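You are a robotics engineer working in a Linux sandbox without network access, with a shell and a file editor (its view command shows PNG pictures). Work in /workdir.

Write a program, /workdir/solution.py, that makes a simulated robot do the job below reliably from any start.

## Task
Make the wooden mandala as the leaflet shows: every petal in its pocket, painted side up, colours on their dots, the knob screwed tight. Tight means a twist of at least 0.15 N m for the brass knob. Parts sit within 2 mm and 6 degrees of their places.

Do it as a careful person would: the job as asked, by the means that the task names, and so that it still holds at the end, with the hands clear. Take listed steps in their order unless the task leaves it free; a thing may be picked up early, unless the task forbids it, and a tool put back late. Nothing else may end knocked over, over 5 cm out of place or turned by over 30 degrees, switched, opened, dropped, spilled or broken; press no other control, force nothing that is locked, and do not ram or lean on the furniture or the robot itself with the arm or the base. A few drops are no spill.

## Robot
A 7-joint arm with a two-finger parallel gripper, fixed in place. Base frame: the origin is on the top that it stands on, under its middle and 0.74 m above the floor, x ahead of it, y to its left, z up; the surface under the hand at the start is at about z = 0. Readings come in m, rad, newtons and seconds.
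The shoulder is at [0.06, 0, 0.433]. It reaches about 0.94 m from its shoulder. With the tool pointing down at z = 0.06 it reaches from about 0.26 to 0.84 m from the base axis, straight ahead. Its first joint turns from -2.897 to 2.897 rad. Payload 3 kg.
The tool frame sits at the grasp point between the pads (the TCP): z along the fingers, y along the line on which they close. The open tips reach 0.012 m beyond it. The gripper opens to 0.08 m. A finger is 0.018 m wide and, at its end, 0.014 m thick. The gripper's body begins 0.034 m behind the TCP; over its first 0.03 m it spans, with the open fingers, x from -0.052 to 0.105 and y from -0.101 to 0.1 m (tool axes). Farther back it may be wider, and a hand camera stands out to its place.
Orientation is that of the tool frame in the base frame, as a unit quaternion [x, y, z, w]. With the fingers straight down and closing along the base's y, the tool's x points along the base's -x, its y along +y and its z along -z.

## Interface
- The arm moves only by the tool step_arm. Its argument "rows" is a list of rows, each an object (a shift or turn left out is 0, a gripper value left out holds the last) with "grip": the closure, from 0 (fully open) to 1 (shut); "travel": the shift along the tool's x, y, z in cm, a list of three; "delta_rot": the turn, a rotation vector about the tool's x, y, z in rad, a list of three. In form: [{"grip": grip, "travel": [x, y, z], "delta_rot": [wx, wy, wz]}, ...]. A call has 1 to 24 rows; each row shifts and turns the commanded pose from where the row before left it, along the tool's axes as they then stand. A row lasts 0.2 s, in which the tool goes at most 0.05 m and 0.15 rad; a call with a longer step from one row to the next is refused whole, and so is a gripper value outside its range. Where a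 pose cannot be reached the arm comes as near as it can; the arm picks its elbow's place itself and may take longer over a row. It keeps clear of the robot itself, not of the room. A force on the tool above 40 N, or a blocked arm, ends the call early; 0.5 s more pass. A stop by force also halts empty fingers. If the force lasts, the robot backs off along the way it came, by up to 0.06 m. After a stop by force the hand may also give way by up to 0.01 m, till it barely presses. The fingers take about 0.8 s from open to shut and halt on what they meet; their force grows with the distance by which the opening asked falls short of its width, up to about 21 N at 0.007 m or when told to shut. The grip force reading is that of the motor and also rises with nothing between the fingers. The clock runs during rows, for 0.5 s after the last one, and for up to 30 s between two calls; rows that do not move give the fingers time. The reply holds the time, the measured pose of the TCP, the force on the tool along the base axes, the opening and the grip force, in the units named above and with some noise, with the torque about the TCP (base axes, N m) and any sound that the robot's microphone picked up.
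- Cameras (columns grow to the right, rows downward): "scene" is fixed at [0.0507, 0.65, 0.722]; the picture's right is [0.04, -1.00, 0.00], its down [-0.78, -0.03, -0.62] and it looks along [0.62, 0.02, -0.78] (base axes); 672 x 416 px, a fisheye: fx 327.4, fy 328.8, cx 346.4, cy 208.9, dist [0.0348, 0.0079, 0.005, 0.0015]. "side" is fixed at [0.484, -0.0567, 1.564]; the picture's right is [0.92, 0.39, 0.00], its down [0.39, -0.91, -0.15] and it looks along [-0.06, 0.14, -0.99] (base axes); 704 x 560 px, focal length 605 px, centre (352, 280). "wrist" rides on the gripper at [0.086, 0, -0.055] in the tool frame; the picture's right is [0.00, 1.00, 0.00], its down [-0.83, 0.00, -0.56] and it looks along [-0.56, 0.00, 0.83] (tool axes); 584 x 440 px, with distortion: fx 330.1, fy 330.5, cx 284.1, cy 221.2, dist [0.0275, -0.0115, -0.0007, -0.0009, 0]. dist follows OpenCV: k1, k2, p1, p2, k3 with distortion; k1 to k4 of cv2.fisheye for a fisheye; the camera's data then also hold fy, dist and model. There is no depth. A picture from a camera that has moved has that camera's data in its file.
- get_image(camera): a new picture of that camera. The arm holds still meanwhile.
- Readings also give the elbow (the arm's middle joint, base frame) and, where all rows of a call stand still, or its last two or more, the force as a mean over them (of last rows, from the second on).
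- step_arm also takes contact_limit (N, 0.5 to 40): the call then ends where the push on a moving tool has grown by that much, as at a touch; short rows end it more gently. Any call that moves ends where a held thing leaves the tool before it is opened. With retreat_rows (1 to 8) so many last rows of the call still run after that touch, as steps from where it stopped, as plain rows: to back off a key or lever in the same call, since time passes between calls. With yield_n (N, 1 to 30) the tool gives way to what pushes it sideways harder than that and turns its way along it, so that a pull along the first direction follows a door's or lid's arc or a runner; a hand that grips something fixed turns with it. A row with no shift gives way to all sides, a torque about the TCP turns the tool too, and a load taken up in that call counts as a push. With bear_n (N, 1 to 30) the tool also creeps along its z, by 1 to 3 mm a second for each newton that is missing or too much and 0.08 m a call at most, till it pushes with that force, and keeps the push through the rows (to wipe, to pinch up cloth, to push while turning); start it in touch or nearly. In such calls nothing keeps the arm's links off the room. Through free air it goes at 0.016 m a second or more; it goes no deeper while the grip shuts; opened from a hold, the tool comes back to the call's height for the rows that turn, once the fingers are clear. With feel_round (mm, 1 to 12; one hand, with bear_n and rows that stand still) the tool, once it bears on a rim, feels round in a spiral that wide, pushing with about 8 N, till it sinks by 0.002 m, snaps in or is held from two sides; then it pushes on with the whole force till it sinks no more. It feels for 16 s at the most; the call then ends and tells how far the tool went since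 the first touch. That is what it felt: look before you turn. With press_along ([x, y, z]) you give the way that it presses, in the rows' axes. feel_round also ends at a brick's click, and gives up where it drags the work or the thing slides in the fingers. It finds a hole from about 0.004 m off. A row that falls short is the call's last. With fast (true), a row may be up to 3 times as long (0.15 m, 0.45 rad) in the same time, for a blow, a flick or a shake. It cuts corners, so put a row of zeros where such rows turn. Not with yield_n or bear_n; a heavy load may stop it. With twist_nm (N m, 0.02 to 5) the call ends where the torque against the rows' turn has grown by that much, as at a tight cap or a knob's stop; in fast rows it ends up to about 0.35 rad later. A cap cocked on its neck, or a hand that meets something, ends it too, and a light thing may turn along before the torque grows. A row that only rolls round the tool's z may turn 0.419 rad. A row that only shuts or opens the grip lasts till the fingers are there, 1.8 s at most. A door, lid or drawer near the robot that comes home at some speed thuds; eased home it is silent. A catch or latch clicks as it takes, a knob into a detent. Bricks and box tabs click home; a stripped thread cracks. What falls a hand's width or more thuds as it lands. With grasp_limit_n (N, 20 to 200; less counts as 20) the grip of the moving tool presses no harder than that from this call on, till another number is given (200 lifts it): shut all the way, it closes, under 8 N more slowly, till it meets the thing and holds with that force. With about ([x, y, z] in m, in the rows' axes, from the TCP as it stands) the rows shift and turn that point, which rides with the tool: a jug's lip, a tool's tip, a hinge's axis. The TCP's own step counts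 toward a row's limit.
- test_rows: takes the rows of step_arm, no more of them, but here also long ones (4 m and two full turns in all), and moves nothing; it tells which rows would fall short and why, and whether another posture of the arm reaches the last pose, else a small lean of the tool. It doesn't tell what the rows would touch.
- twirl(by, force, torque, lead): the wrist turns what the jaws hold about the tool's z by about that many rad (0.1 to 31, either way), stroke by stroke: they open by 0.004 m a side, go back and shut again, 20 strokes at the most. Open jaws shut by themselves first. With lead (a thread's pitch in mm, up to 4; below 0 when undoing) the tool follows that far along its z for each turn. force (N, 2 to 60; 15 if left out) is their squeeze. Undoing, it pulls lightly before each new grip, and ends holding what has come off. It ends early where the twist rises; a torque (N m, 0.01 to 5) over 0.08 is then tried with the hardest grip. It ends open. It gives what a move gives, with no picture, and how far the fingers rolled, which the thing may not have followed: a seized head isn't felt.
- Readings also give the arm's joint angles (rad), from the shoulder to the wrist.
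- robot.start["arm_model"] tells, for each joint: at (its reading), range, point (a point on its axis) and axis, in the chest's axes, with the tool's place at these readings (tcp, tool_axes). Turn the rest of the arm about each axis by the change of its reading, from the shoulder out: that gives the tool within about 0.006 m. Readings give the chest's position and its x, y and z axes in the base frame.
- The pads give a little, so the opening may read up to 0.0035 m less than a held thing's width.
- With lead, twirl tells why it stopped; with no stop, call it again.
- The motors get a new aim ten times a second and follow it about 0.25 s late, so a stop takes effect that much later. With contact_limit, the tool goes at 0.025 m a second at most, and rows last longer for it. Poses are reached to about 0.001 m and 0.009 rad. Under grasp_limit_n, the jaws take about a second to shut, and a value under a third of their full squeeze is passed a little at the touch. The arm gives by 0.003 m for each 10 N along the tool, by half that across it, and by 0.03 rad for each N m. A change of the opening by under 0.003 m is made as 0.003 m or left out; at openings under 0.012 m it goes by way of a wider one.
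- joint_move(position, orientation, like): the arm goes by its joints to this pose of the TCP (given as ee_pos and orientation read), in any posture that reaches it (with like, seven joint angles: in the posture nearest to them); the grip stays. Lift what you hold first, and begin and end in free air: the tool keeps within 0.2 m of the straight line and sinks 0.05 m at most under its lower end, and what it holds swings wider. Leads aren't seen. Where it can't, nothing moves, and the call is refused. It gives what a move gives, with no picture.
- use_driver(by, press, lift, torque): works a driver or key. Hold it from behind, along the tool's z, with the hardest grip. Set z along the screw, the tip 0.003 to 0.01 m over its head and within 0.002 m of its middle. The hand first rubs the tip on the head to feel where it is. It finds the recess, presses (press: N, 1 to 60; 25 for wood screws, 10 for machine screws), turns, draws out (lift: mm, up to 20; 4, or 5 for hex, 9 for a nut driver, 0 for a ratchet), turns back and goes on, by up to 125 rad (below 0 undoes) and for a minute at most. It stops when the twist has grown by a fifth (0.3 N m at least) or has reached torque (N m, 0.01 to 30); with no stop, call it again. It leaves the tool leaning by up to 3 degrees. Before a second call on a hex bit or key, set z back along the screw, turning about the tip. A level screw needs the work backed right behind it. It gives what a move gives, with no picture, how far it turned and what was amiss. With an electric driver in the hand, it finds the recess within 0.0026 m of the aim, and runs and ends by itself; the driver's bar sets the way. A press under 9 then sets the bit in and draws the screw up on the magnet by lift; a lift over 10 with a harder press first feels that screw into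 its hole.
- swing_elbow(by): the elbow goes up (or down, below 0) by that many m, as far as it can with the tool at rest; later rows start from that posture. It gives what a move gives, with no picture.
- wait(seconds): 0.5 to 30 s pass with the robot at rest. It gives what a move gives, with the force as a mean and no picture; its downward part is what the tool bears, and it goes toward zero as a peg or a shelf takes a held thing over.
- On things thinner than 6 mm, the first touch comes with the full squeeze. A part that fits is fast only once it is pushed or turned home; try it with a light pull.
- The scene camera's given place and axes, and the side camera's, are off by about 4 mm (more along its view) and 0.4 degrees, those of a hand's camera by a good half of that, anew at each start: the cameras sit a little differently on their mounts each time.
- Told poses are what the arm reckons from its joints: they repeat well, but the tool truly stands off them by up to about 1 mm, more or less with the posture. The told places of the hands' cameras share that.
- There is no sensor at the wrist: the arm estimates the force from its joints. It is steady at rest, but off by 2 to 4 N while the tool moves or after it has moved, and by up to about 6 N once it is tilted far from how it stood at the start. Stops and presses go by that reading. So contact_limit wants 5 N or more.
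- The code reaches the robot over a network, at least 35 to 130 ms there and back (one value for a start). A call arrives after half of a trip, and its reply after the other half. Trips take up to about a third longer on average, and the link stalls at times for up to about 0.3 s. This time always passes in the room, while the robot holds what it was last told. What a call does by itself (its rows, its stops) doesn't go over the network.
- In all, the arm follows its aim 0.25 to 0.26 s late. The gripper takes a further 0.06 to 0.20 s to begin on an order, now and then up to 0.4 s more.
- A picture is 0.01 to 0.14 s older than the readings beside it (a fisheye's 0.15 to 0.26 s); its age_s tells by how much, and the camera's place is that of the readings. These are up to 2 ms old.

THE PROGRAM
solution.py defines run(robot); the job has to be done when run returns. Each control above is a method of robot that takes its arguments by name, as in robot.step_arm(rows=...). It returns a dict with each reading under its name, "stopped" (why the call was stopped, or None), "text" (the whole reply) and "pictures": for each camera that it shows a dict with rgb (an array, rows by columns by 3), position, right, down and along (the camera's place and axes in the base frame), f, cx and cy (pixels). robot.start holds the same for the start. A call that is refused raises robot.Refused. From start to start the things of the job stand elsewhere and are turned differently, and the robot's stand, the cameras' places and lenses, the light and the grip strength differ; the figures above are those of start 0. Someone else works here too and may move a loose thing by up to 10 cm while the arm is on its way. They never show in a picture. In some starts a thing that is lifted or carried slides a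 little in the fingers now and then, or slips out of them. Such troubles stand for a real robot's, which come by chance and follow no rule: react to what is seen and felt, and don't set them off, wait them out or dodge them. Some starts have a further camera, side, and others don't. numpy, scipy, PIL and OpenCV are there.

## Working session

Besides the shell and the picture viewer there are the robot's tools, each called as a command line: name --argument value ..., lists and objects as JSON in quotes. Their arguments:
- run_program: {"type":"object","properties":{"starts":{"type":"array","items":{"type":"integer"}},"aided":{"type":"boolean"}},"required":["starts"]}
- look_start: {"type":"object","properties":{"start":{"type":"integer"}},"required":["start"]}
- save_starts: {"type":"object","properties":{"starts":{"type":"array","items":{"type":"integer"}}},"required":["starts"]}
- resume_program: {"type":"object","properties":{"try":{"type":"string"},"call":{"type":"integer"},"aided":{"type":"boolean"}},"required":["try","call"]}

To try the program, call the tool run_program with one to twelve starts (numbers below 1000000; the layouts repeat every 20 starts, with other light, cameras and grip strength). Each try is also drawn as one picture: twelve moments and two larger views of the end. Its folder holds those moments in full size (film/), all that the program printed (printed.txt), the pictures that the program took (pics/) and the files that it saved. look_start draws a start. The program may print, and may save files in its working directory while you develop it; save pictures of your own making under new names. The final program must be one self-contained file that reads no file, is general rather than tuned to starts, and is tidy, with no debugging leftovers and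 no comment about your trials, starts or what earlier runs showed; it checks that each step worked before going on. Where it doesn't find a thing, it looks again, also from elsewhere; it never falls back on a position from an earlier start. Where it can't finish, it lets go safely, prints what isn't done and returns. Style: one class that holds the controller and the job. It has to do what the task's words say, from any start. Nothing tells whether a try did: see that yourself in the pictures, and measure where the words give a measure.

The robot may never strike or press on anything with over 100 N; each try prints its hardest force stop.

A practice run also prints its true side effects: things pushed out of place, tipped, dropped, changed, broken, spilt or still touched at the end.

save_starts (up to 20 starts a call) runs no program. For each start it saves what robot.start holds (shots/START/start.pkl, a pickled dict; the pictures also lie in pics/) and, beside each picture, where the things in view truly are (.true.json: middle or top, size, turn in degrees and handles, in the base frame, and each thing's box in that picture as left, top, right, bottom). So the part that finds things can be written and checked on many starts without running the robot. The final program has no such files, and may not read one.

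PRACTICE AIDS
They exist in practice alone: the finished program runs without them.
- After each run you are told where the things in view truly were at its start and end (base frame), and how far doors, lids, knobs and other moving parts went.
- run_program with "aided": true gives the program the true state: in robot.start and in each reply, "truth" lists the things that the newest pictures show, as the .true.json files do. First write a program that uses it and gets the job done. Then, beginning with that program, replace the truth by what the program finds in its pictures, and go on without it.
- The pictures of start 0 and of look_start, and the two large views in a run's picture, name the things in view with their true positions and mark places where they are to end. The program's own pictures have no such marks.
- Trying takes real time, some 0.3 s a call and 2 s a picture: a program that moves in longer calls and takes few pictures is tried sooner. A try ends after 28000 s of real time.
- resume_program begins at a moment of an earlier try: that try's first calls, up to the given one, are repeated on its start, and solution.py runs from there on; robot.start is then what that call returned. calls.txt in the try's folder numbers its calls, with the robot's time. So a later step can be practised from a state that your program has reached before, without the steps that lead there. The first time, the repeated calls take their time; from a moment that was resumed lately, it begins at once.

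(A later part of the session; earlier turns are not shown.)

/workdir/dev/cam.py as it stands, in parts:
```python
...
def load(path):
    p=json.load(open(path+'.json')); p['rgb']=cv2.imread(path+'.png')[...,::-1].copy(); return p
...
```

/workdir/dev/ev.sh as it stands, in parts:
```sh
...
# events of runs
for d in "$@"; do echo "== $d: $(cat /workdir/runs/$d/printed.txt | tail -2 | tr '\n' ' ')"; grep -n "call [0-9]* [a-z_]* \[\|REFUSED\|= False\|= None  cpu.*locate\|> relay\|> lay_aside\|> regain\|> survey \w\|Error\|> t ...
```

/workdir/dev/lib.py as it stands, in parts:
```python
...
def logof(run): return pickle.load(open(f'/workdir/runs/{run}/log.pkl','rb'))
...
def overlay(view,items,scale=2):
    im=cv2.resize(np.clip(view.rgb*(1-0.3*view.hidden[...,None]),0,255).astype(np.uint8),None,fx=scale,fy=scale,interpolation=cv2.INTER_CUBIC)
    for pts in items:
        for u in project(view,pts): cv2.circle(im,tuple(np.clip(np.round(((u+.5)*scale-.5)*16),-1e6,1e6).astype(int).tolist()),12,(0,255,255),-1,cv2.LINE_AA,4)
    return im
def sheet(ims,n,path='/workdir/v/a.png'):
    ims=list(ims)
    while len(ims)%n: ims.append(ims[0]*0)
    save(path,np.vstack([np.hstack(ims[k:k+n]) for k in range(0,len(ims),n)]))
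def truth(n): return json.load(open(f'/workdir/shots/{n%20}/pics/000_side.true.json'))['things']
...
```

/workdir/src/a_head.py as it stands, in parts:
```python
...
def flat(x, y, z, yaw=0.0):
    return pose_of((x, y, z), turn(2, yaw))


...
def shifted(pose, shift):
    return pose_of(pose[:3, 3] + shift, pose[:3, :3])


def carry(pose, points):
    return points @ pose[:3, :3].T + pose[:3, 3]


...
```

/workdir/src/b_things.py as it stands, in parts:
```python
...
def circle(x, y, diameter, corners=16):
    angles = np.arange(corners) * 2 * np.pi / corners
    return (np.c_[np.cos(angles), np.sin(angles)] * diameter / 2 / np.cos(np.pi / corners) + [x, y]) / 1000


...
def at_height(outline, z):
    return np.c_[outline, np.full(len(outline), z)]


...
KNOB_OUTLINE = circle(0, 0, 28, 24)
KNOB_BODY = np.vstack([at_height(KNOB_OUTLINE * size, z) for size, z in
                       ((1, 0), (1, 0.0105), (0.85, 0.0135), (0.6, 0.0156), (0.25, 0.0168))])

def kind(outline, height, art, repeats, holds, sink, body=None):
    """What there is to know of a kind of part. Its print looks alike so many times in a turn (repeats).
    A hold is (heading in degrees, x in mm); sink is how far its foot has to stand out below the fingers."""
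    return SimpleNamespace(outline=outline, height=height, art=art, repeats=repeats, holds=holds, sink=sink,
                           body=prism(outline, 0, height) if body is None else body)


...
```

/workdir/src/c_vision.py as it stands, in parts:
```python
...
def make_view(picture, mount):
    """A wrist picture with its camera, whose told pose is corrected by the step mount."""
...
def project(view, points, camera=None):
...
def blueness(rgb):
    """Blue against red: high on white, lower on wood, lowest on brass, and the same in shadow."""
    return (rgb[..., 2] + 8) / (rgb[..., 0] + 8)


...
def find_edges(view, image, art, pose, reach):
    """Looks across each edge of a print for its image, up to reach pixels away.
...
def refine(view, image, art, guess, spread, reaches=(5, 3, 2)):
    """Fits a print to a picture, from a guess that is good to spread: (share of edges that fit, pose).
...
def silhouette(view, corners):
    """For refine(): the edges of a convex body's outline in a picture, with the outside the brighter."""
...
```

```bash
cd /workdir; cat > dev/k1.py <<'E'
exec(open('/workdir/dev/lib.py').read())
import os
K=[]
for run in sorted(os.listdir('/workdir/runs')):
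    if not os.path.exists(f'/workdir/runs/{run}/state.pkl') or not os.path.exists(f'/workdir/runs/{run}/log.pkl'): continue
    try:
        st=pickle.load(open(f'/workdir/runs/{run}/state.pkl','rb')); L=logof(run)
    except Exception as e: print(run,e); continue
    for i,(c,r,p,t) in enumerate(L):
        if not t: continue
        things=t if isinstance(t,list) else t['things']
        for th in things:
            if 'knob' in th['name']:
                v=make_view(p,st['mount']); c3=np.array(th['centre'])
                d=np.linalg.norm(c3-v.camera[:3,3]); u=project(v,c3[None])[0]
                if d<0.33 and 30<u[0]<554 and 30<u[1]<410:
                    K.append((run,i,d,c3,p,st['mount'],r,st['level'])); print(run,i,round(d,3),c3,u.round(),round(st['level']*1e3,2))
    del L
pickle.dump(K,open('/workdir/dev/knobs.pkl','wb'))
E
python dev/k1.py
```

```text
010_start3 19 0.205 [ 0.191 -0.213  0.009] [150. 205.] -0.06
010_start3 20 0.169 [ 0.191 -0.213  0.009] [111. 246.] -0.06
010_start3 31 0.198 [ 0.191 -0.213  0.009] [175. 185.] -0.06
010_start3 32 0.18 [ 0.191 -0.213  0.009] [135. 283.] -0.06
015_start11 47 0.182 [ 0.311 -0.298  0.009] [ 42. 231.] -0.01
015_start11 50 0.202 [ 0.311 -0.298  0.009] [199. 333.] -0.01
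015_start11 64 0.229 [ 0.311 -0.298  0.009] [217. 331.] -0.01
015_start11 65 0.165 [ 0.311 -0.298  0.009] [ 69. 223.] -0.01
015_start11 68 0.14 [ 0.311 -0.298  0.009] [287. 236.] -0.01
015_start11 69 0.144 [ 0.311 -0.298  0.009] [284. 246.] -0.01
015_start11 70 0.191 [ 0.279 -0.216  0.009] [285. 212.] -0.01
015_start11 71 0.141 [ 0.279 -0.216  0.009] [284. 235.] -0.01
015_start11 72 0.145 [ 0.279 -0.216  0.009] [287. 249.] -0.01
015_start11 73 0.19 [ 0.238 -0.295  0.009] [285. 213.] -0.01
015_start11 74 0.14 [ 0.238 -0.295  0.009] [284. 232.] -0.01
015_start11 75 0.145 [ 0.238 -0.295  0.009] [283. 247.] -0.01
015_start11 76 0.19 [ 0.278 -0.215  0.009] [285. 212.] -0.01
015_start11 77 0.141 [ 0.278 -0.215  0.009] [285. 235.] -0.01
015_start11 78 0.145 [ 0.278 -0.215  0.009] [289. 249.] -0.01
015_start11 79 0.19 [ 0.237 -0.294  0.009] [284. 212.] -0.01
015_start11 80 0.14 [ 0.237 -0.294  0.009] [284. 232.] -0.01
015_start11 81 0.144 [ 0.237 -0.294  0.009] [284. 247.] -0.01
015_start5 38 0.229 [ 0.493 -0.201  0.009] [239. 340.] -0.15
015_start5 39 0.154 [ 0.493 -0.201  0.009] [ 70. 180.] -0.15
015_start5 51 0.23 [ 0.493 -0.201  0.009] [462. 348.] -0.15
015_start5 74 0.208 [ 0.493 -0.201  0.009] [538. 336.] -0.15
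015_start5 77 0.191 [ 0.493 -0.201  0.009] [283. 227.] -0.15
015_start5 78 0.221 [ 0.493 -0.201  0.009] [282. 225.] -0.15
015_start5 79 0.14 [ 0.493 -0.201  0.009] [283. 243.] -0.15
015_start5 80 0.22 [ 0.493 -0.201  0.009] [287. 221.] -0.15
015_start5 81 0.25 [ 0.493 -0.201  0.009] [281. 221.] -0.15
015_start5 90 0.323 [ 0.493 -0.201  0.009] [364. 133.] -0.15
015_start5 108 0.323 [ 0.493 -0.201  0.009] [364. 133.] -0.15
015_start6 14 0.176 [ 0.041 -0.51   0.009] [519. 171.] 0.25
015_start6 120 0.201 [ 0.041 -0.51   0.009] [430.  57.] 0.25
015_start8 11 0.234 [ 0.424 -0.079  0.009] [193. 331.] 0.35
015_start8 12 0.131 [ 0.424 -0.079  0.009] [475.  36.] 0.35
015_start8 18 0.302 [ 0.424 -0.079  0.009] [540. 359.] 0.35
015_start8 19 0.303 [ 0.424 -0.079  0.009] [541. 356.] 0.35
015_start8 20 0.296 [ 0.424 -0.079  0.009] [480. 401.] 0.35
015_start8 22 0.304 [ 0.424 -0.079  0.009] [207. 402.] 0.35
015_start8 23 0.303 [ 0.424 -0.079  0.009] [206. 401.] 0.35
015_start8 41 0.14 [ 0.424 -0.079  0.009] [106. 118.] 0.35
015_start8 56 0.25 [ 0.424 -0.079  0.009] [142. 341.] 0.35
015_start8 73 0.317 [ 0.424 -0.079  0.009] [294.  89.] 0.35
015_start8 75 0.255 [ 0.424 -0.079  0.009] [116. 341.] 0.35
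```

```bash
cd /workdir; cat > dev/k2.py <<'E'
exec(open('/workdir/dev/lib.py').read())
K=pickle.load(open('/workdir/dev/knobs.pkl','rb'))
ims=[]
sel=[0,1,8,9,10,11,26,27,28,30,33,35,36,41,4,23]
for k in sel:
    run,i,d,c3,p,m,r,lv=K[k]; v=make_view(p,m); u=project(v,c3[None])[0]
    s=0.022*330/d
    M=np.array([[2*s/300,0,u[0]-s],[0,2*s/300,u[1]-s]])
    im=cv2.warpAffine(v.rgb,M,(300,300),flags=cv2.INTER_CUBIC|cv2.WARP_INVERSE_MAP)
    ims.append(im)
sheet(ims,4)
E
python dev/k2.py
```

```text
(no output)
```

View /workdir/v/a.png

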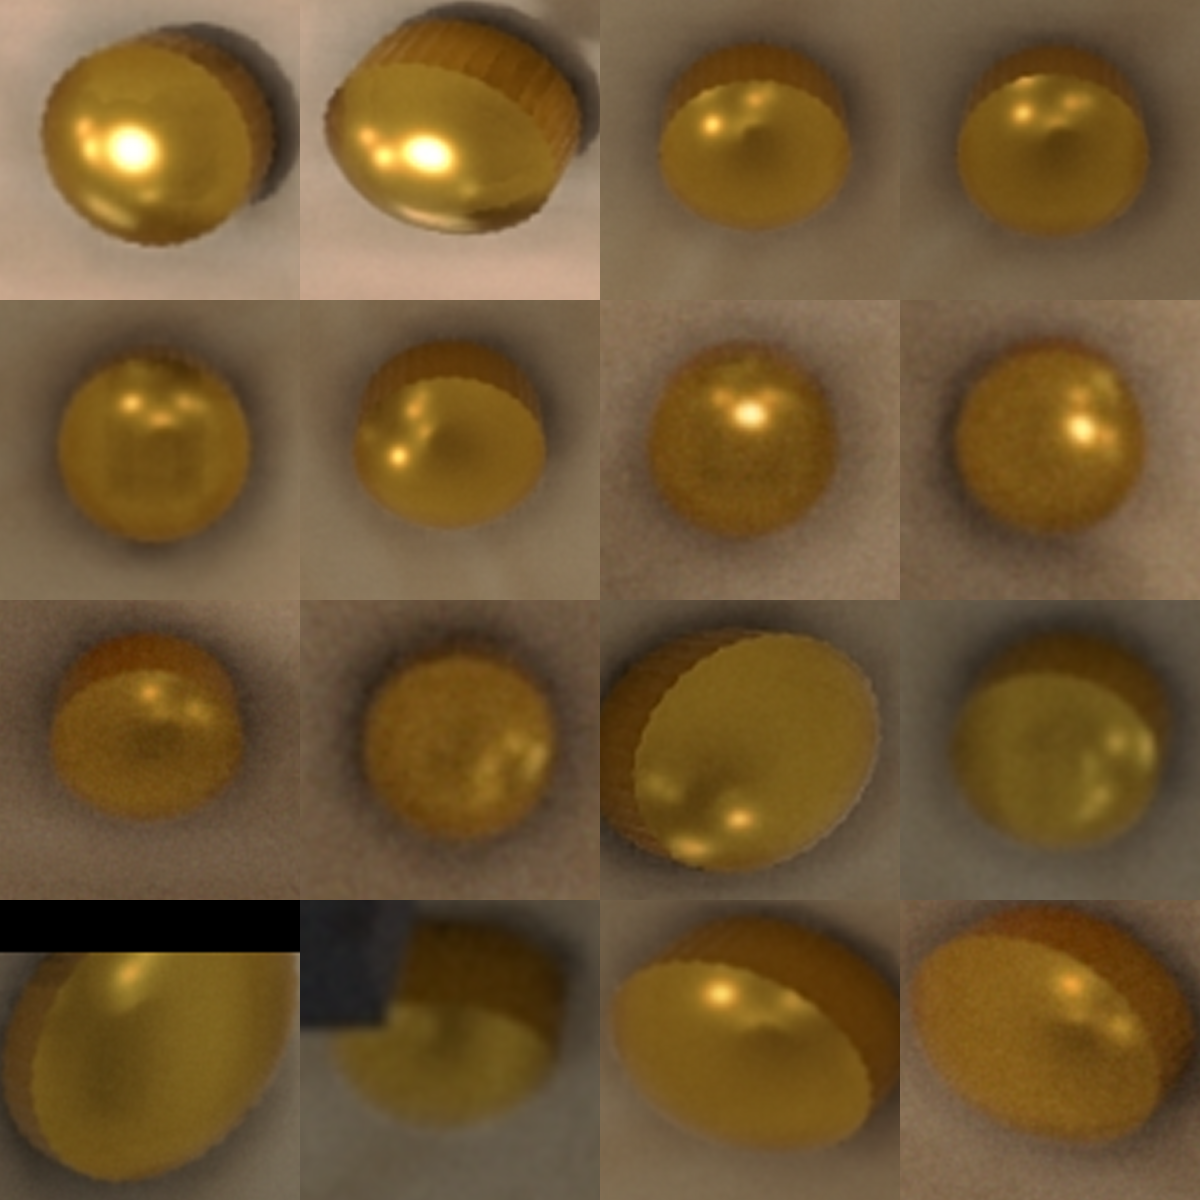

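```bash
cd /workdir; cat > dev/k2.py <<'E'
exec(open('/workdir/dev/lib.py').read())
K=pickle.load(open('/workdir/dev/knobs.pkl','rb'))
ims=[]
sel=[1,8,26,28,35]
for k in sel:
    run,i,d,c3,p,m,r,lv=K[k]; v=make_view(p,m); u=project(v,c3[None])[0]
    s=0.024*330/d
    M=np.array([[2*s/240,0,u[0]-s],[0,2*s/240,u[1]-s]])
    im=cv2.warpAffine(v.rgb,M,(240,240),flags=cv2.INTER_CUBIC|cv2.WARP_INVERSE_MAP)
    def n(a): a=(a-np.percentile(a,1))/(np.percentile(a,97)-np.percentile(a,1)); return np.repeat(a[...,None]*255,3,2)
    ims+= [im,n(im[...,2]),n(blueness(im)),n(im[...,2]-0.9*im[...,1]),n(im[...,2]-0.7*im[...,0])]
sheet(ims,5)
E
python dev/k2.py
```

```text
(no output)
```

View /workdir/v/a.png

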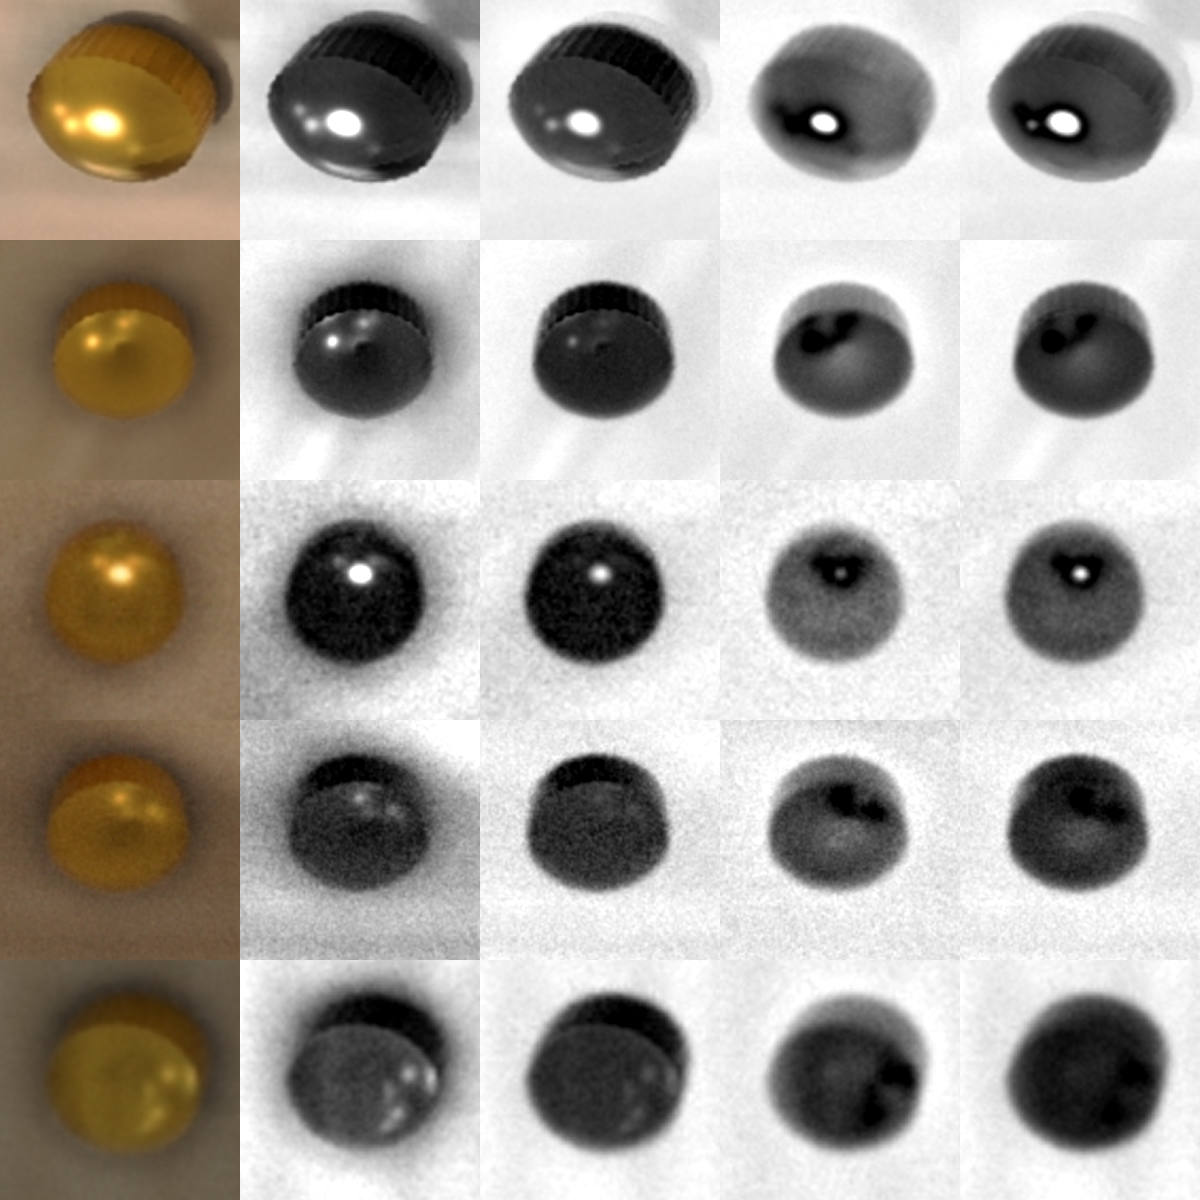

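```bash
cd /workdir; cat > dev/k3.py <<'E'
exec(open('/workdir/dev/lib.py').read())
from scipy.optimize import least_squares
K=pickle.load(open('/workdir/dev/knobs.pkl','rb'))
def body(r,h,H,n=48):
    a=np.linspace(0,np.pi/2,7)[:-1]
    c=np.c_[np.cos(np.arange(n)*2*np.pi/n),np.sin(np.arange(n)*2*np.pi/n)]
    return np.vstack([at_height(c*r,0)]+[at_height(c*r*np.cos(t),h+(H-h)*np.sin(t)) for t in a])
D=[]
for k,(run,i,d,c3,p,m,r,lv) in enumerate(K):
    if d>0.26 or k in(36,41): continue
    v=make_view(p,m); im=blueness(v.rgb); g=flat(c3[0],c3[1],lv)
    b=body(.0138,.011,.018)
    sh,pose=refine(v,im,silhouette(v,b),g,[.003,.003,1e-5,1e-5,1e-5,1e-5],(8,4,3))
    e=find_edges(v,im,silhouette(v,b)(pose),pose,4)
    D.append((k,v,pose,e.pixels,sh))
def res(x):
    b=body(*x[:3]); out=[]
    for j,(k,v,pose,px,sh) in enumerate(D):
        u=project(v,carry(pose,b)+np.r_[x[3+2*j:5+2*j],0]); h=ConvexHull(u)
        out.append((px@h.equations[:,:2].T+h.equations[:,2]).max(1))
    return out
x0=np.r_[.0138,.011,.018,np.zeros(2*len(D))]
s=least_squares(lambda x:np.concatenate(res(x)),x0,loss='cauchy',f_scale=0.4,x_scale=1e-3,diff_step=None,max_nfev=12)
print(s.x[:3]*1e3)
for (k,v,pose,px,sh),r,j in zip(D,res(s.x),range(99)):
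    print(k,K[k][0],K[k][1],round(K[k][2],3),round(sh,2),'med',np.median(r).round(2),'sd',r.std().round(2),(np.abs(r)<0.8).mean().round(2),((pose[:2,3]+s.x[3+2*j:5+2*j]-K[k][3][:2])*1e3).round(2))
E
python dev/k3.py
```

```text
[13.952   9.4216  1.8484]
0 010_start3 19 0.205 0.91 med 0.01 sd 0.51 0.86 [ 0.55 -0.34]
1 010_start3 20 0.169 0.62 med 0.21 sd 0.62 0.65 [0.67 0.37]
2 010_start3 31 0.198 0.67 med 0.07 sd 0.7 0.78 [ 0.05 -0.09]
3 010_start3 32 0.18 0.58 med 0.13 sd 0.45 0.92 [ 0.81 -1.22]
4 015_start11 47 0.182 0.52 med 0.03 sd 0.46 0.88 [ 0.58 -1.03]
5 015_start11 50 0.202 0.09 med -7.35 sd 3.02 0.16 [10.62  3.04]
6 015_start11 64 0.229 0.71 med -0.03 sd 0.28 1.0 [-0.71 -0.13]
7 015_start11 65 0.165 0.56 med 0.21 sd 0.42 0.91 [ 0.21 -0.84]
8 015_start11 68 0.14 0.65 med -0.03 sd 0.26 0.98 [ 0.98 -0.79]
9 015_start11 69 0.144 0.62 med -0.19 sd 0.35 0.95 [ 0.98 -0.54]
10 015_start11 70 0.191 0.83 med -0.02 sd 0.66 0.89 [0.53 0.36]
11 015_start11 71 0.141 0.59 med 0.07 sd 0.33 0.92 [-0.42 -0.53]
12 015_start11 72 0.145 0.67 med -0.13 sd 0.34 0.95 [0.26 0.33]
13 015_start11 73 0.19 0.75 med 0.31 sd 0.45 0.83 [-0.01 -0.67]
14 015_start11 74 0.14 0.61 med 0.04 sd 0.28 1.0 [ 0.51 -0.36]
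15 015_start11 75 0.145 0.72 med -0.01 sd 0.32 0.97 [ 0.22 -0.5 ]
16 015_start11 76 0.19 0.8 med 0.05 sd 0.71 0.86 [ 0.19 -0.31]
17 015_start11 77 0.141 0.59 med -0.03 sd 0.37 0.94 [-0.38 -0.8 ]
18 015_start11 78 0.145 0.72 med -0.05 sd 0.26 0.97 [ 0.29 -0.44]
19 015_start11 79 0.19 0.8 med 0.21 sd 0.43 0.86 [ 0.23 -0.67]
20 015_start11 80 0.14 0.65 med -0.02 sd 0.22 0.98 [ 0.43 -0.71]
21 015_start11 81 0.144 0.69 med -0.06 sd 0.33 0.97 [ 0.16 -0.45]
22 015_start5 38 0.229 0.61 med -0.35 sd 0.46 0.86 [-0.98 -1.48]
23 015_start5 39 0.154 0.48 med -0.01 sd 0.55 0.85 [-0.45 -1.15]
24 015_start5 51 0.23 0.54 med 0.03 sd 0.77 0.88 [ 0.05 -2.27]
25 015_start5 74 0.208 0.48 med -0.0 sd 0.56 0.84 [-0.31 -0.11]
26 015_start5 77 0.191 0.83 med -0.32 sd 0.31 0.91 [-0.87 -0.97]
27 015_start5 78 0.221 0.88 med -0.1 sd 0.35 0.95 [-0.66 -0.56]
28 015_start5 79 0.14 0.55 med 0.17 sd 0.58 0.84 [-0.55 -0.36]
29 015_start5 80 0.22 0.77 med -0.35 sd 0.36 0.92 [-0.77 -1.19]
30 015_start5 81 0.25 0.7 med -0.01 sd 0.81 0.72 [-1.6   0.04]
33 015_start6 14 0.176 0.52 med 0.09 sd 0.5 0.83 [0.   0.62]
34 015_start6 120 0.201 0.59 med 0.26 sd 0.9 0.63 [0.15 0.25]
35 015_start8 11 0.234 0.42 med -0.21 sd 0.31 0.92 [-0.69  1.15]
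42 015_start8 41 0.14 0.66 med 0.39 sd 0.54 0.84 [-0.15  0.77]
43 015_start8 56 0.25 0.36 med 0.21 sd 1.7 0.81 [-1.67  1.37]
45 015_start8 75 0.255 0.21 med 0.15 sd 1.39 0.3 [4.35 0.69]
```

```bash
cd /workdir; python - <<'E'
exec(open('/workdir/dev/lib.py').read())
print([t for t in truth(3) if 'knob' in t['name'] or 'disc' in t['name']])
E
cat > dev/k3.py <<'E'
exec(open('/workdir/dev/lib.py').read())
from scipy.optimize import least_squares
K=pickle.load(open('/workdir/dev/knobs.pkl','rb'))
def body(r,h,H,z0,n=48):
    c=np.c_[np.cos(np.arange(n)*2*np.pi/n),np.sin(np.arange(n)*2*np.pi/n)]
    return np.vstack([at_height(c*r,z0)]+[at_height(c*r*t,h+(H-h)*(1-t*t)) for t in (1,.85,.7,.5,.25)])
D=[]
for k,(run,i,d,c3,p,m,r,lv) in enumerate(K):
    if d>0.245 or k in(36,41,5): continue
    v=make_view(p,m); im=blueness(v.rgb); g=flat(c3[0],c3[1],lv)
    b=body(.0139,.01,.015,0)
    sh,pose=refine(v,im,silhouette(v,b),g,[.003,.003,1e-5,1e-5,1e-5,1e-5],(8,4,3))
    e=find_edges(v,im,silhouette(v,b)(pose),pose,4)
    D.append((k,v,pose,e.pixels,sh))
def res(x):
    b=body(*x[:4]); out=[]
    for j,(k,v,pose,px,sh) in enumerate(D):
        u=project(v,carry(pose,b)+np.r_[x[4+2*j:6+2*j],0]); h=ConvexHull(u)
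        out.append((px@h.equations[:,:2].T+h.equations[:,2]).max(1))
    return out
def full(x):
    return np.concatenate(res(x)+[np.array([(pose[:2,3]+x[4+2*j:6+2*j]-K[k][3][:2])/0.0006 for j,(k,v,pose,px,sh) in enumerate(D)]).ravel()])
x0=np.r_[.0138,.011,.017,0,np.zeros(2*len(D))]
s=least_squares(full,x0,loss='cauchy',f_scale=0.4,x_scale=1e-3,diff_step=None,max_nfev=12)
print(s.x[:4]*1e3)
ims=[]
for (k,v,pose,px,sh),r,j in zip(D,res(s.x),range(99)):
    print(k,K[k][0],K[k][1],round(K[k][2],3),round(sh,2),'med',np.median(r).round(2),'sd',r.std().round(2),(np.abs(r)<0.8).mean().round(2),((pose[:2,3]+s.x[4+2*j:6+2*j]-K[k][3][:2])*1e3).round(2))
    if k in (0,1,3,4,7,8,23,25,28,33,34,42):
        pp=shifted(pose,np.r_[s.x[4+2*j:6+2*j],0]); b=carry(pp,body(*s.x[:4]))
        im=overlay(v,[b[:96]],4); u=(project(v,b).mean(0)*4).astype(int)
        im=np.pad(im,((200,200),(200,200),(0,0))); ims.append(im[u[1]:u[1]+400,u[0]:u[0]+400])
sheet(ims,4)
E
python dev/k3.py
```

```text
[{'name': 'scalloped disc', 'centre': [0.269, -0.322, 0.006], 'size': [0.058, 0.058, 0.012], 'yaw': -102.0, 'tilt': 0, 'foot_top_z': [0.0, 0.012], 'box': [427, 110, 451, 133]}, {'name': 'brass knob', 'centre': [0.191, -0.213, 0.009], 'size': [0.028, 0.028, 0.017], 'yaw': -3.0, 'tilt': 0, 'foot_top_z': [0.0, 0.017], 'box': [457, 160, 469, 172]}]
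[13.8665 10.323  18.668   1.0793]
0 010_start3 19 0.205 0.92 med 0.0 sd 0.54 0.84 [ 0.55 -0.72]
1 010_start3 20 0.169 0.87 med 0.09 sd 0.54 0.79 [ 0.78 -0.5 ]
2 010_start3 31 0.198 0.81 med 0.12 sd 0.71 0.76 [0.09 0.28]
3 010_start3 32 0.18 0.92 med -0.02 sd 0.33 0.98 [0.92 0.01]
4 015_start11 47 0.182 0.81 med 0.01 sd 0.42 0.94 [0.26 0.03]
6 015_start11 64 0.229 1.0 med 0.01 sd 0.29 1.0 [ 0.08 -0.  ]
7 015_start11 65 0.165 0.81 med 0.23 sd 0.39 0.92 [ 0.89 -0.16]
8 015_start11 68 0.14 0.98 med -0.07 sd 0.26 0.98 [ 0.7  -0.14]
9 015_start11 69 0.144 0.94 med -0.16 sd 0.38 0.92 [ 0.62 -0.13]
10 015_start11 70 0.191 0.89 med 0.02 sd 0.79 0.84 [0.32 0.48]
11 015_start11 71 0.141 0.94 med 0.06 sd 0.33 0.95 [-0.13  0.11]
12 015_start11 72 0.145 0.92 med -0.07 sd 0.35 0.95 [-0.12  0.72]
13 015_start11 73 0.19 0.76 med 0.34 sd 0.46 0.84 [-0.18 -0.43]
14 015_start11 74 0.14 0.97 med 0.04 sd 0.29 0.98 [0.03 0.14]
15 015_start11 75 0.145 0.95 med -0.02 sd 0.31 0.95 [-0.16 -0.1 ]
16 015_start11 76 0.19 0.84 med 0.03 sd 0.77 0.82 [ 0.05 -0.13]
17 015_start11 77 0.141 0.9 med -0.03 sd 0.39 0.94 [ 0.12 -0.3 ]
18 015_start11 78 0.145 0.95 med -0.05 sd 0.26 0.97 [-0.11 -0.06]
19 015_start11 79 0.19 0.81 med 0.31 sd 0.44 0.81 [ 0.08 -0.45]
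20 015_start11 80 0.14 0.98 med -0.03 sd 0.22 0.98 [-0.05 -0.22]
21 015_start11 81 0.144 0.97 med -0.04 sd 0.34 0.97 [-0.22 -0.05]
22 015_start5 38 0.229 0.74 med -0.23 sd 0.48 0.9 [-1.19 -0.66]
23 015_start5 39 0.154 0.76 med 0.06 sd 0.54 0.89 [-1.17 -0.75]
24 015_start5 51 0.23 0.77 med -0.33 sd 0.46 0.83 [-0.77 -0.29]
25 015_start5 74 0.208 0.73 med 0.01 sd 0.58 0.84 [-1.41 -0.15]
26 015_start5 77 0.191 0.92 med -0.27 sd 0.31 0.92 [-1.1  -0.79]
27 015_start5 78 0.221 0.94 med -0.05 sd 0.35 0.95 [-0.91 -0.7 ]
28 015_start5 79 0.14 0.77 med 0.04 sd 0.53 0.85 [-1.32 -0.37]
29 015_start5 80 0.22 0.94 med -0.26 sd 0.32 0.98 [-0.95 -0.92]
33 015_start6 14 0.176 0.79 med 0.13 sd 0.5 0.82 [0.69 0.73]
34 015_start6 120 0.201 0.63 med 0.37 sd 0.91 0.69 [0.45 0.54]
35 015_start8 11 0.234 0.94 med -0.16 sd 0.3 0.95 [-0.98  0.43]
42 015_start8 41 0.14 0.9 med 0.3 sd 0.49 0.89 [-0.49  0.26]
```

View /workdir/v/a.png

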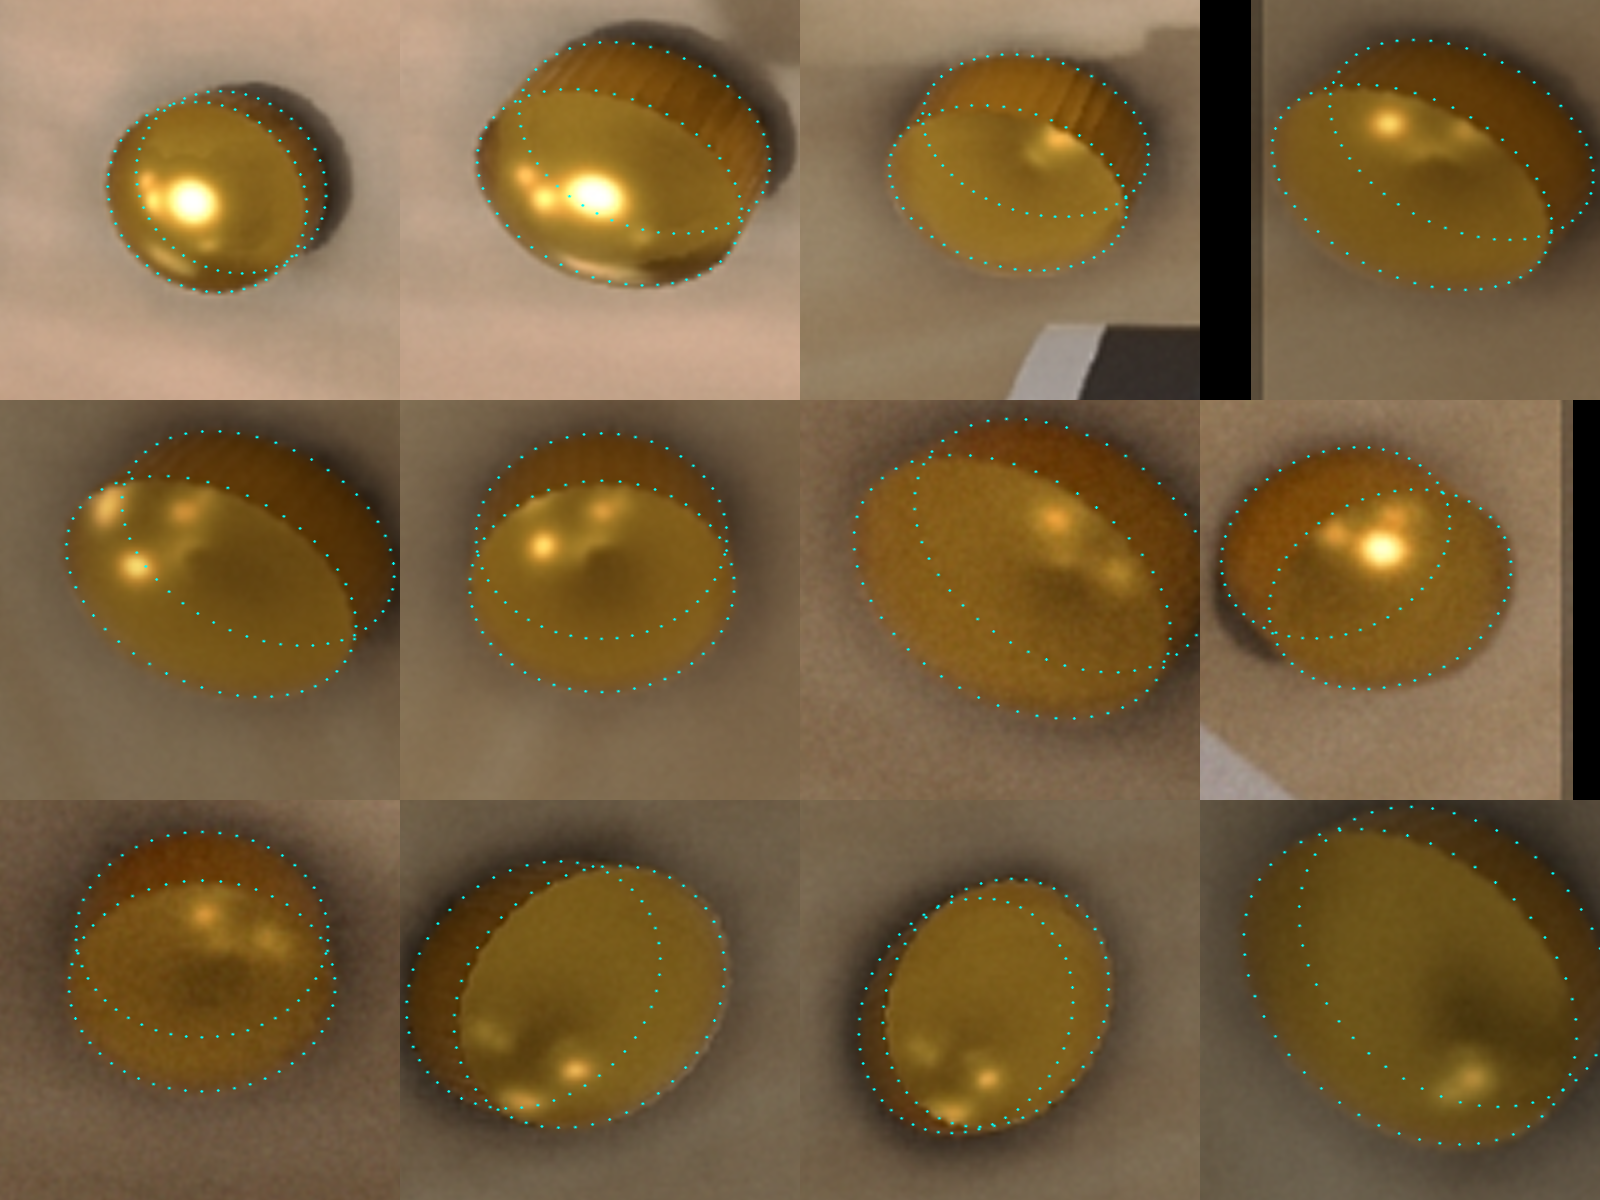

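```bash
cd /workdir; python - <<'E'
import re
s=open('src/b_things.py').read()
a=s.index("KNOB_BODY = np.vstack"); b=s.index("def kind(")
s=s[:a]+"""KNOB_BODY = np.vstack([at_height(circle(0, 0, diameter, 24), z) for diameter, z in
                       ((24, 0), (27.6, 0.001), (27.6, 0.0103), (20, 0.014), (8, 0.017))])


"""+s[b:]
open('src/b_things.py','w').write(s)
E
grep -n "> insert\|< insert\|track_held\|track_board\|close_in\|call [0-9]* step_arm\|sits\|pic " runs/015_start6/trace.txt | sed 's/  */ /g; s/stopped in row/row/; s/the force on the tool changed by as much as was aske/TOUCH/; s/{cost[^ ]* //; s/cpu.*//' | cut -c1-190 | sed -n 85,175p
```

```text
246: - track_board view = True <191.7 -235.1 0.1 y-19.4 l0.0> 
247: - close_in <242.8 -154.9 43.3 y33.9 l179.9> = True [-0.63 0.12 -0.39 -0.43 1.66 3.76] 
248: < insert = True 
249: pic 37 call 190
250: - track_board view = True <192.2 -234.9 -0.2 y-19.3 l0.0> 
252: - sits {name=purple pose=<22.3 97.8 17.0 y77.1 l0.0> filled=True} view = True 
257: pic 38 call 193
266: pic 39 call 196
271: > insert grip=<-5.2 -0.5 22.2 y-24.0 l138.7> width=0.04207 opening=0.05507 pose=<159.2 -140.2 16.7 y109.2 l0.0> rise=[0. 0. 0.052] fall=[-0.003 -0.035 0.043]} @291.9
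273: pic 40 call 205
275: - track_held view = True <-10.5 -2.4 20.3 y-30.8 l138.5> world <155.8 -174.0 60.2 y109.6 l0.3> 
276: - track_board view = True <192.5 -234.7 0.2 y-19.3 l0.0> 
277: - close_in <161.1 -145.8 46.8 y85.5 l138.5> = True [-0.47 -0.15 -0. 6.19 -2.98 4.65] 
278: < insert = True 
279: pic 41 call 216
280: - track_board view = True <192.3 -234.7 0.3 y-19.3 l0.0> 
282: - sits {name=blue pose=<-62.5 78.4 17.0 y128.6 l0.0> filled=True} view = True 
291: pic 42 call 220
296: > insert grip=<1.5 0.0 19.6 y-0.0 l180.0> width=0.023 opening=0.036 pose=<197.8 -186.2 17.3 y83.5 l0.0> rise=[0. 0. 0.052] fall=[0. 0. 0.052]} @325.3
298: pic 43 call 227
300: - track_held view = True <-2.2 0.0 19.5 y0.0 l179.4> world <197.5 -186.9 69.8 y83.5 l0.6> 
301: - track_board view = True <192.3 -234.7 0.2 y-19.4 l0.0> 
302: - close_in <198.0 -184.2 44.2 y83.5 l179.4> = True [-0.15 -0.2 -0.11 3.78 1.33 0.25] 
303: < insert = True 
304: pic 44 call 237
305: - track_board view = True <192.5 -234.8 0.2 y-19.4 l0.1> 
307: - sits {name=dotted pose=<-10.9 47.6 17.0 y102.9 l0.0> filled=True} view = True 
315: pic 45 call 241
320: > insert grip=<1.5 0.0 19.6 y180.0 l180.0> width=0.023 opening=0.036 pose=<158.0 -200.2 17.2 y134.9 l0.1> rise=[0. 0. 0.052] fall=[0. 0. 0.052]} @356.0
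322: pic 46 call 248
324: - track_held view = True <-0.0 0.8 19.0 y179.8 l178.9> world <156.2 -199.1 69.8 y134.8 l1.0> 
325: - track_board view = True <191.4 -235.2 0.6 y-19.3 l0.0> 
326: - close_in <157.2 -200.0 44.2 y-45.2 l178.9> = True [ 0.04 0.14 0.64 3.4 -0.18 1.35] 
327: call 253 step_arm [0.157, -0.2001, 0.0409] F [-0.6, -0.2, 0.9] [-0.11, -0.19, 0.03] gap 0.0225 21.8 row 8: TOUCH 
328: call 254 step_arm [0.1569, -0.2002, 0.0407] F [-0.4, -0.1, 1.1] [-0.12, -0.09, 0.0] gap 0.0225 22.2 row 4: TOUCH 
330: pic 47 call 256
332: - track_held view = True <0.0 0.4 19.9 y180.0 l179.4> world <157.7 -200.1 68.9 y135.3 l1.6> 
333: - track_board view = True <191.6 -234.9 0.0 y-19.3 l0.0> 
334: - close_in <157.4 -200.3 44.4 y-45.1 l179.4> = True [-0.63 0.47 0.49 -0.06 0.67 -5.71] 
335: call 263 step_arm [0.1569, -0.1999, 0.0409] F [-0.8, -0.4, 1.3] [-0.04, -0.12, 0.01] gap 0.0225 22.4 row 8: TOUCH 
336: call 264 step_arm [0.157, -0.1999, 0.0409] F [-1.4, -0.3, 0.8] [-0.09, -0.17, -0.05] gap 0.0225 21.9 row 3: TOUCH 
338: pic 48 call 266
340: - track_held view = True <0.1 -0.2 20.1 y180.0 l179.2> world <157.9 -199.9 69.1 y134.7 l0.1> 
341: - track_board view = True <192.1 -234.5 -0.1 y-19.3 l0.0> 
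342: - close_in <157.5 -200.4 44.5 y-45.1 l179.3> = True [-0.24 0.15 -0.06 4.38 -8.83 -4.41] 
343: call 273 step_arm [0.1577, -0.2006, 0.0414] F [0.6, -1.4, 2.6] [0.16, 0.08, -0.01] gap 0.0225 21.7 row 7: TOUCH 
344: call 274 step_arm [0.1576, -0.2006, 0.0413] F [-0.3, -0.8, 0.8] [0.04, 0.01, 0.0] gap 0.0225 22.2 row 3: TOUCH 
346: pic 49 call 276
348: - track_held view = True <0.4 -0.1 19.2 y179.8 l178.5> world <158.0 -199.9 69.4 y135.2 l0.9> 
349: - track_board view = True <192.0 -234.9 0.7 y-19.3 l0.0> 
350: - close_in <157.5 -200.6 44.4 y-45.2 l178.6> = True [-0.06 -0.32 -0.16 -5.42 0.2 4.3 ] 
351: call 283 step_arm [0.1575, -0.201, 0.0414] F [-1.0, -1.5, 1.5] [-0.01, -0.18, -0.04] gap 0.0225 22.1 row 7: TOUCH 
352: call 284 step_arm [0.1568, -0.2006, 0.0412] F [-1.6, -1.0, 0.8] [-0.02, -0.16, -0.09] gap 0.0225 21.5 row 4: TOUCH 
354: pic 50 call 286
356: - track_held view = True <0.8 0.1 20.0 y179.8 l177.2> world <159.1 -201.0 68.7 y135.2 l1.3> 
357: - track_board view = True <192.1 -234.9 0.2 y-19.2 l0.1> 
358: - close_in <157.7 -200.5 44.7 y-45.1 l177.2> = True [ 0.49 -0.3 0.54 1.59 1.21 5.75] 
359: call 293 step_arm [0.158, -0.2008, 0.0417] F [-0.1, -0.3, -0.4] [0.07, -0.18, -0.05] gap 0.0225 22.2 row 5: TOUCH 
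360: call 294 step_arm [0.158, -0.2008, 0.0415] F [-0.7, -0.2, 0.5] [-0.07, -0.26, 0.02] gap 0.0225 22.3 row 4: TOUCH 
362: pic 51 call 296
364: - track_held view = True <0.9 0.1 20.2 y-180.0 l176.6> world <157.8 -200.1 69.3 y135.0 l0.4> 
365: - track_board view = True <192.0 -234.8 0.1 y-19.3 l0.1> 
366: - close_in <157.7 -200.4 44.7 y-45.0 l176.6> = True [-0.15 0.02 0.27 -2.75 -1.57 -1.68] 
367: call 301 step_arm [0.1578, -0.2007, 0.0419] F [-1.3, 1.7, 1.8] [-0.29, -0.31, -0.04] gap 0.0225 22.1 row 7: TOUCH 
368: call 302 step_arm [0.1579, -0.2009, 0.0418] F [-1.5, 1.5, 3.0] [-0.36, -0.17, -0.03] gap 0.0225 22.3 row 4: TOUCH 
370: < insert = False 
381: pic 52 call 312
386: > insert grip=<1.5 0.0 19.6 y180.0 l180.0> width=0.023 opening=0.036 pose=<157.5 -200.2 17.0 y134.9 l0.1> rise=[0. 0. 0.052] fall=[0. 0. 0.052]} @451.0
388: pic 53 call 319
390: - track_held view = True <0.3 0.2 20.0 y-180.0 l179.4> world <156.2 -199.3 68.7 y134.8 l0.6> 
391: - track_board view = True <192.3 -234.5 0.2 y-19.3 l0.1> 
392: - close_in <157.6 -199.5 44.6 y-45.0 l179.4> = True [ 0.13 0.47 0.21 -1.23 3.1 4.31] 
393: call 326 step_arm [0.1578, -0.1988, 0.0416] F [-1.0, 0.3, 2.6] [-0.07, -0.17, -0.11] gap 0.0224 22.1 row 7: TOUCH 
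394: call 327 step_arm [0.1572, -0.1991, 0.0408] F [-2.3, -0.6, 2.6] [0.04, -0.24, 0.01] gap 0.0224 21.6 row 4: TOUCH 
396: pic 54 call 329
398: - track_held view = True <0.1 0.4 20.1 y180.0 l180.0> world <157.8 -201.0 68.8 y135.3 l0.6> 
399: - track_board view = True <192.2 -234.6 0.3 y-19.3 l0.1> 
400: - close_in <157.8 -199.8 44.8 y-45.0 l179.9> = True [-0.28 -0.25 0.09 2.22 8. -6.51] 
401: call 336 step_arm [0.1576, -0.2, 0.0412] F [-0.6, -0.1, 0.3] [-0.1, -0.15, 0.0] gap 0.0225 22.3 row 7: TOUCH 
402: call 337 step_arm [0.1575, -0.1998, 0.041] F [-0.5, 0.0, 0.0] [0.04, -0.04, -0.05] gap 0.0225 22.2 row 4: TOUCH 
404: pic 55 call 339
406: - track_held view = True <0.4 -0.0 20.4 y179.9 l178.2> world <158.1 -200.2 69.2 y135.1 l1.9> 
407: - track_board view = True <192.2 -234.4 0.1 y-19.3 l0.1> 
408: - close_in <157.9 -200.1 44.9 y-45.2 l178.3> = True [ 0.01 -0.23 0.6 2.13 -0.71 0.17] 
409: call 344 step_arm [0.1583, -0.2002, 0.0414] F [-2.1, -1.0, -0.4] [0.1, -0.33, 0.08] gap 0.0225 21.5 row 7: TOUCH 
410: call 345 step_arm [0.1582, -0.2002, 0.0414] F [-2.0, -0.7, -0.6] [0.04, -0.23, 0.04] gap 0.0225 21.8 row 3: TOUCH 
412: pic 56 call 347
414: - track_held view = True <0.6 0.2 20.3 y179.8 l176.7> world <157.5 -199.8 69.1 y135.2 l1.6> 
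415: - track_board view = True <192.2 -234.5 0.2 y-19.3 l0.1> 
416: - close_in <158.3 -200.3 45.0 y-45.2 l176.7> = True [ 0.43 -0.23 -0.38 2.2 -2.13 5.99] 
417: call 354 step_arm [0.1587, -0.2004, 0.0419] F [-1.9, 0.2, 2.2] [-0.17, -0.24, -0.01] gap 0.0224 21.5 row 6: TOUCH 
```

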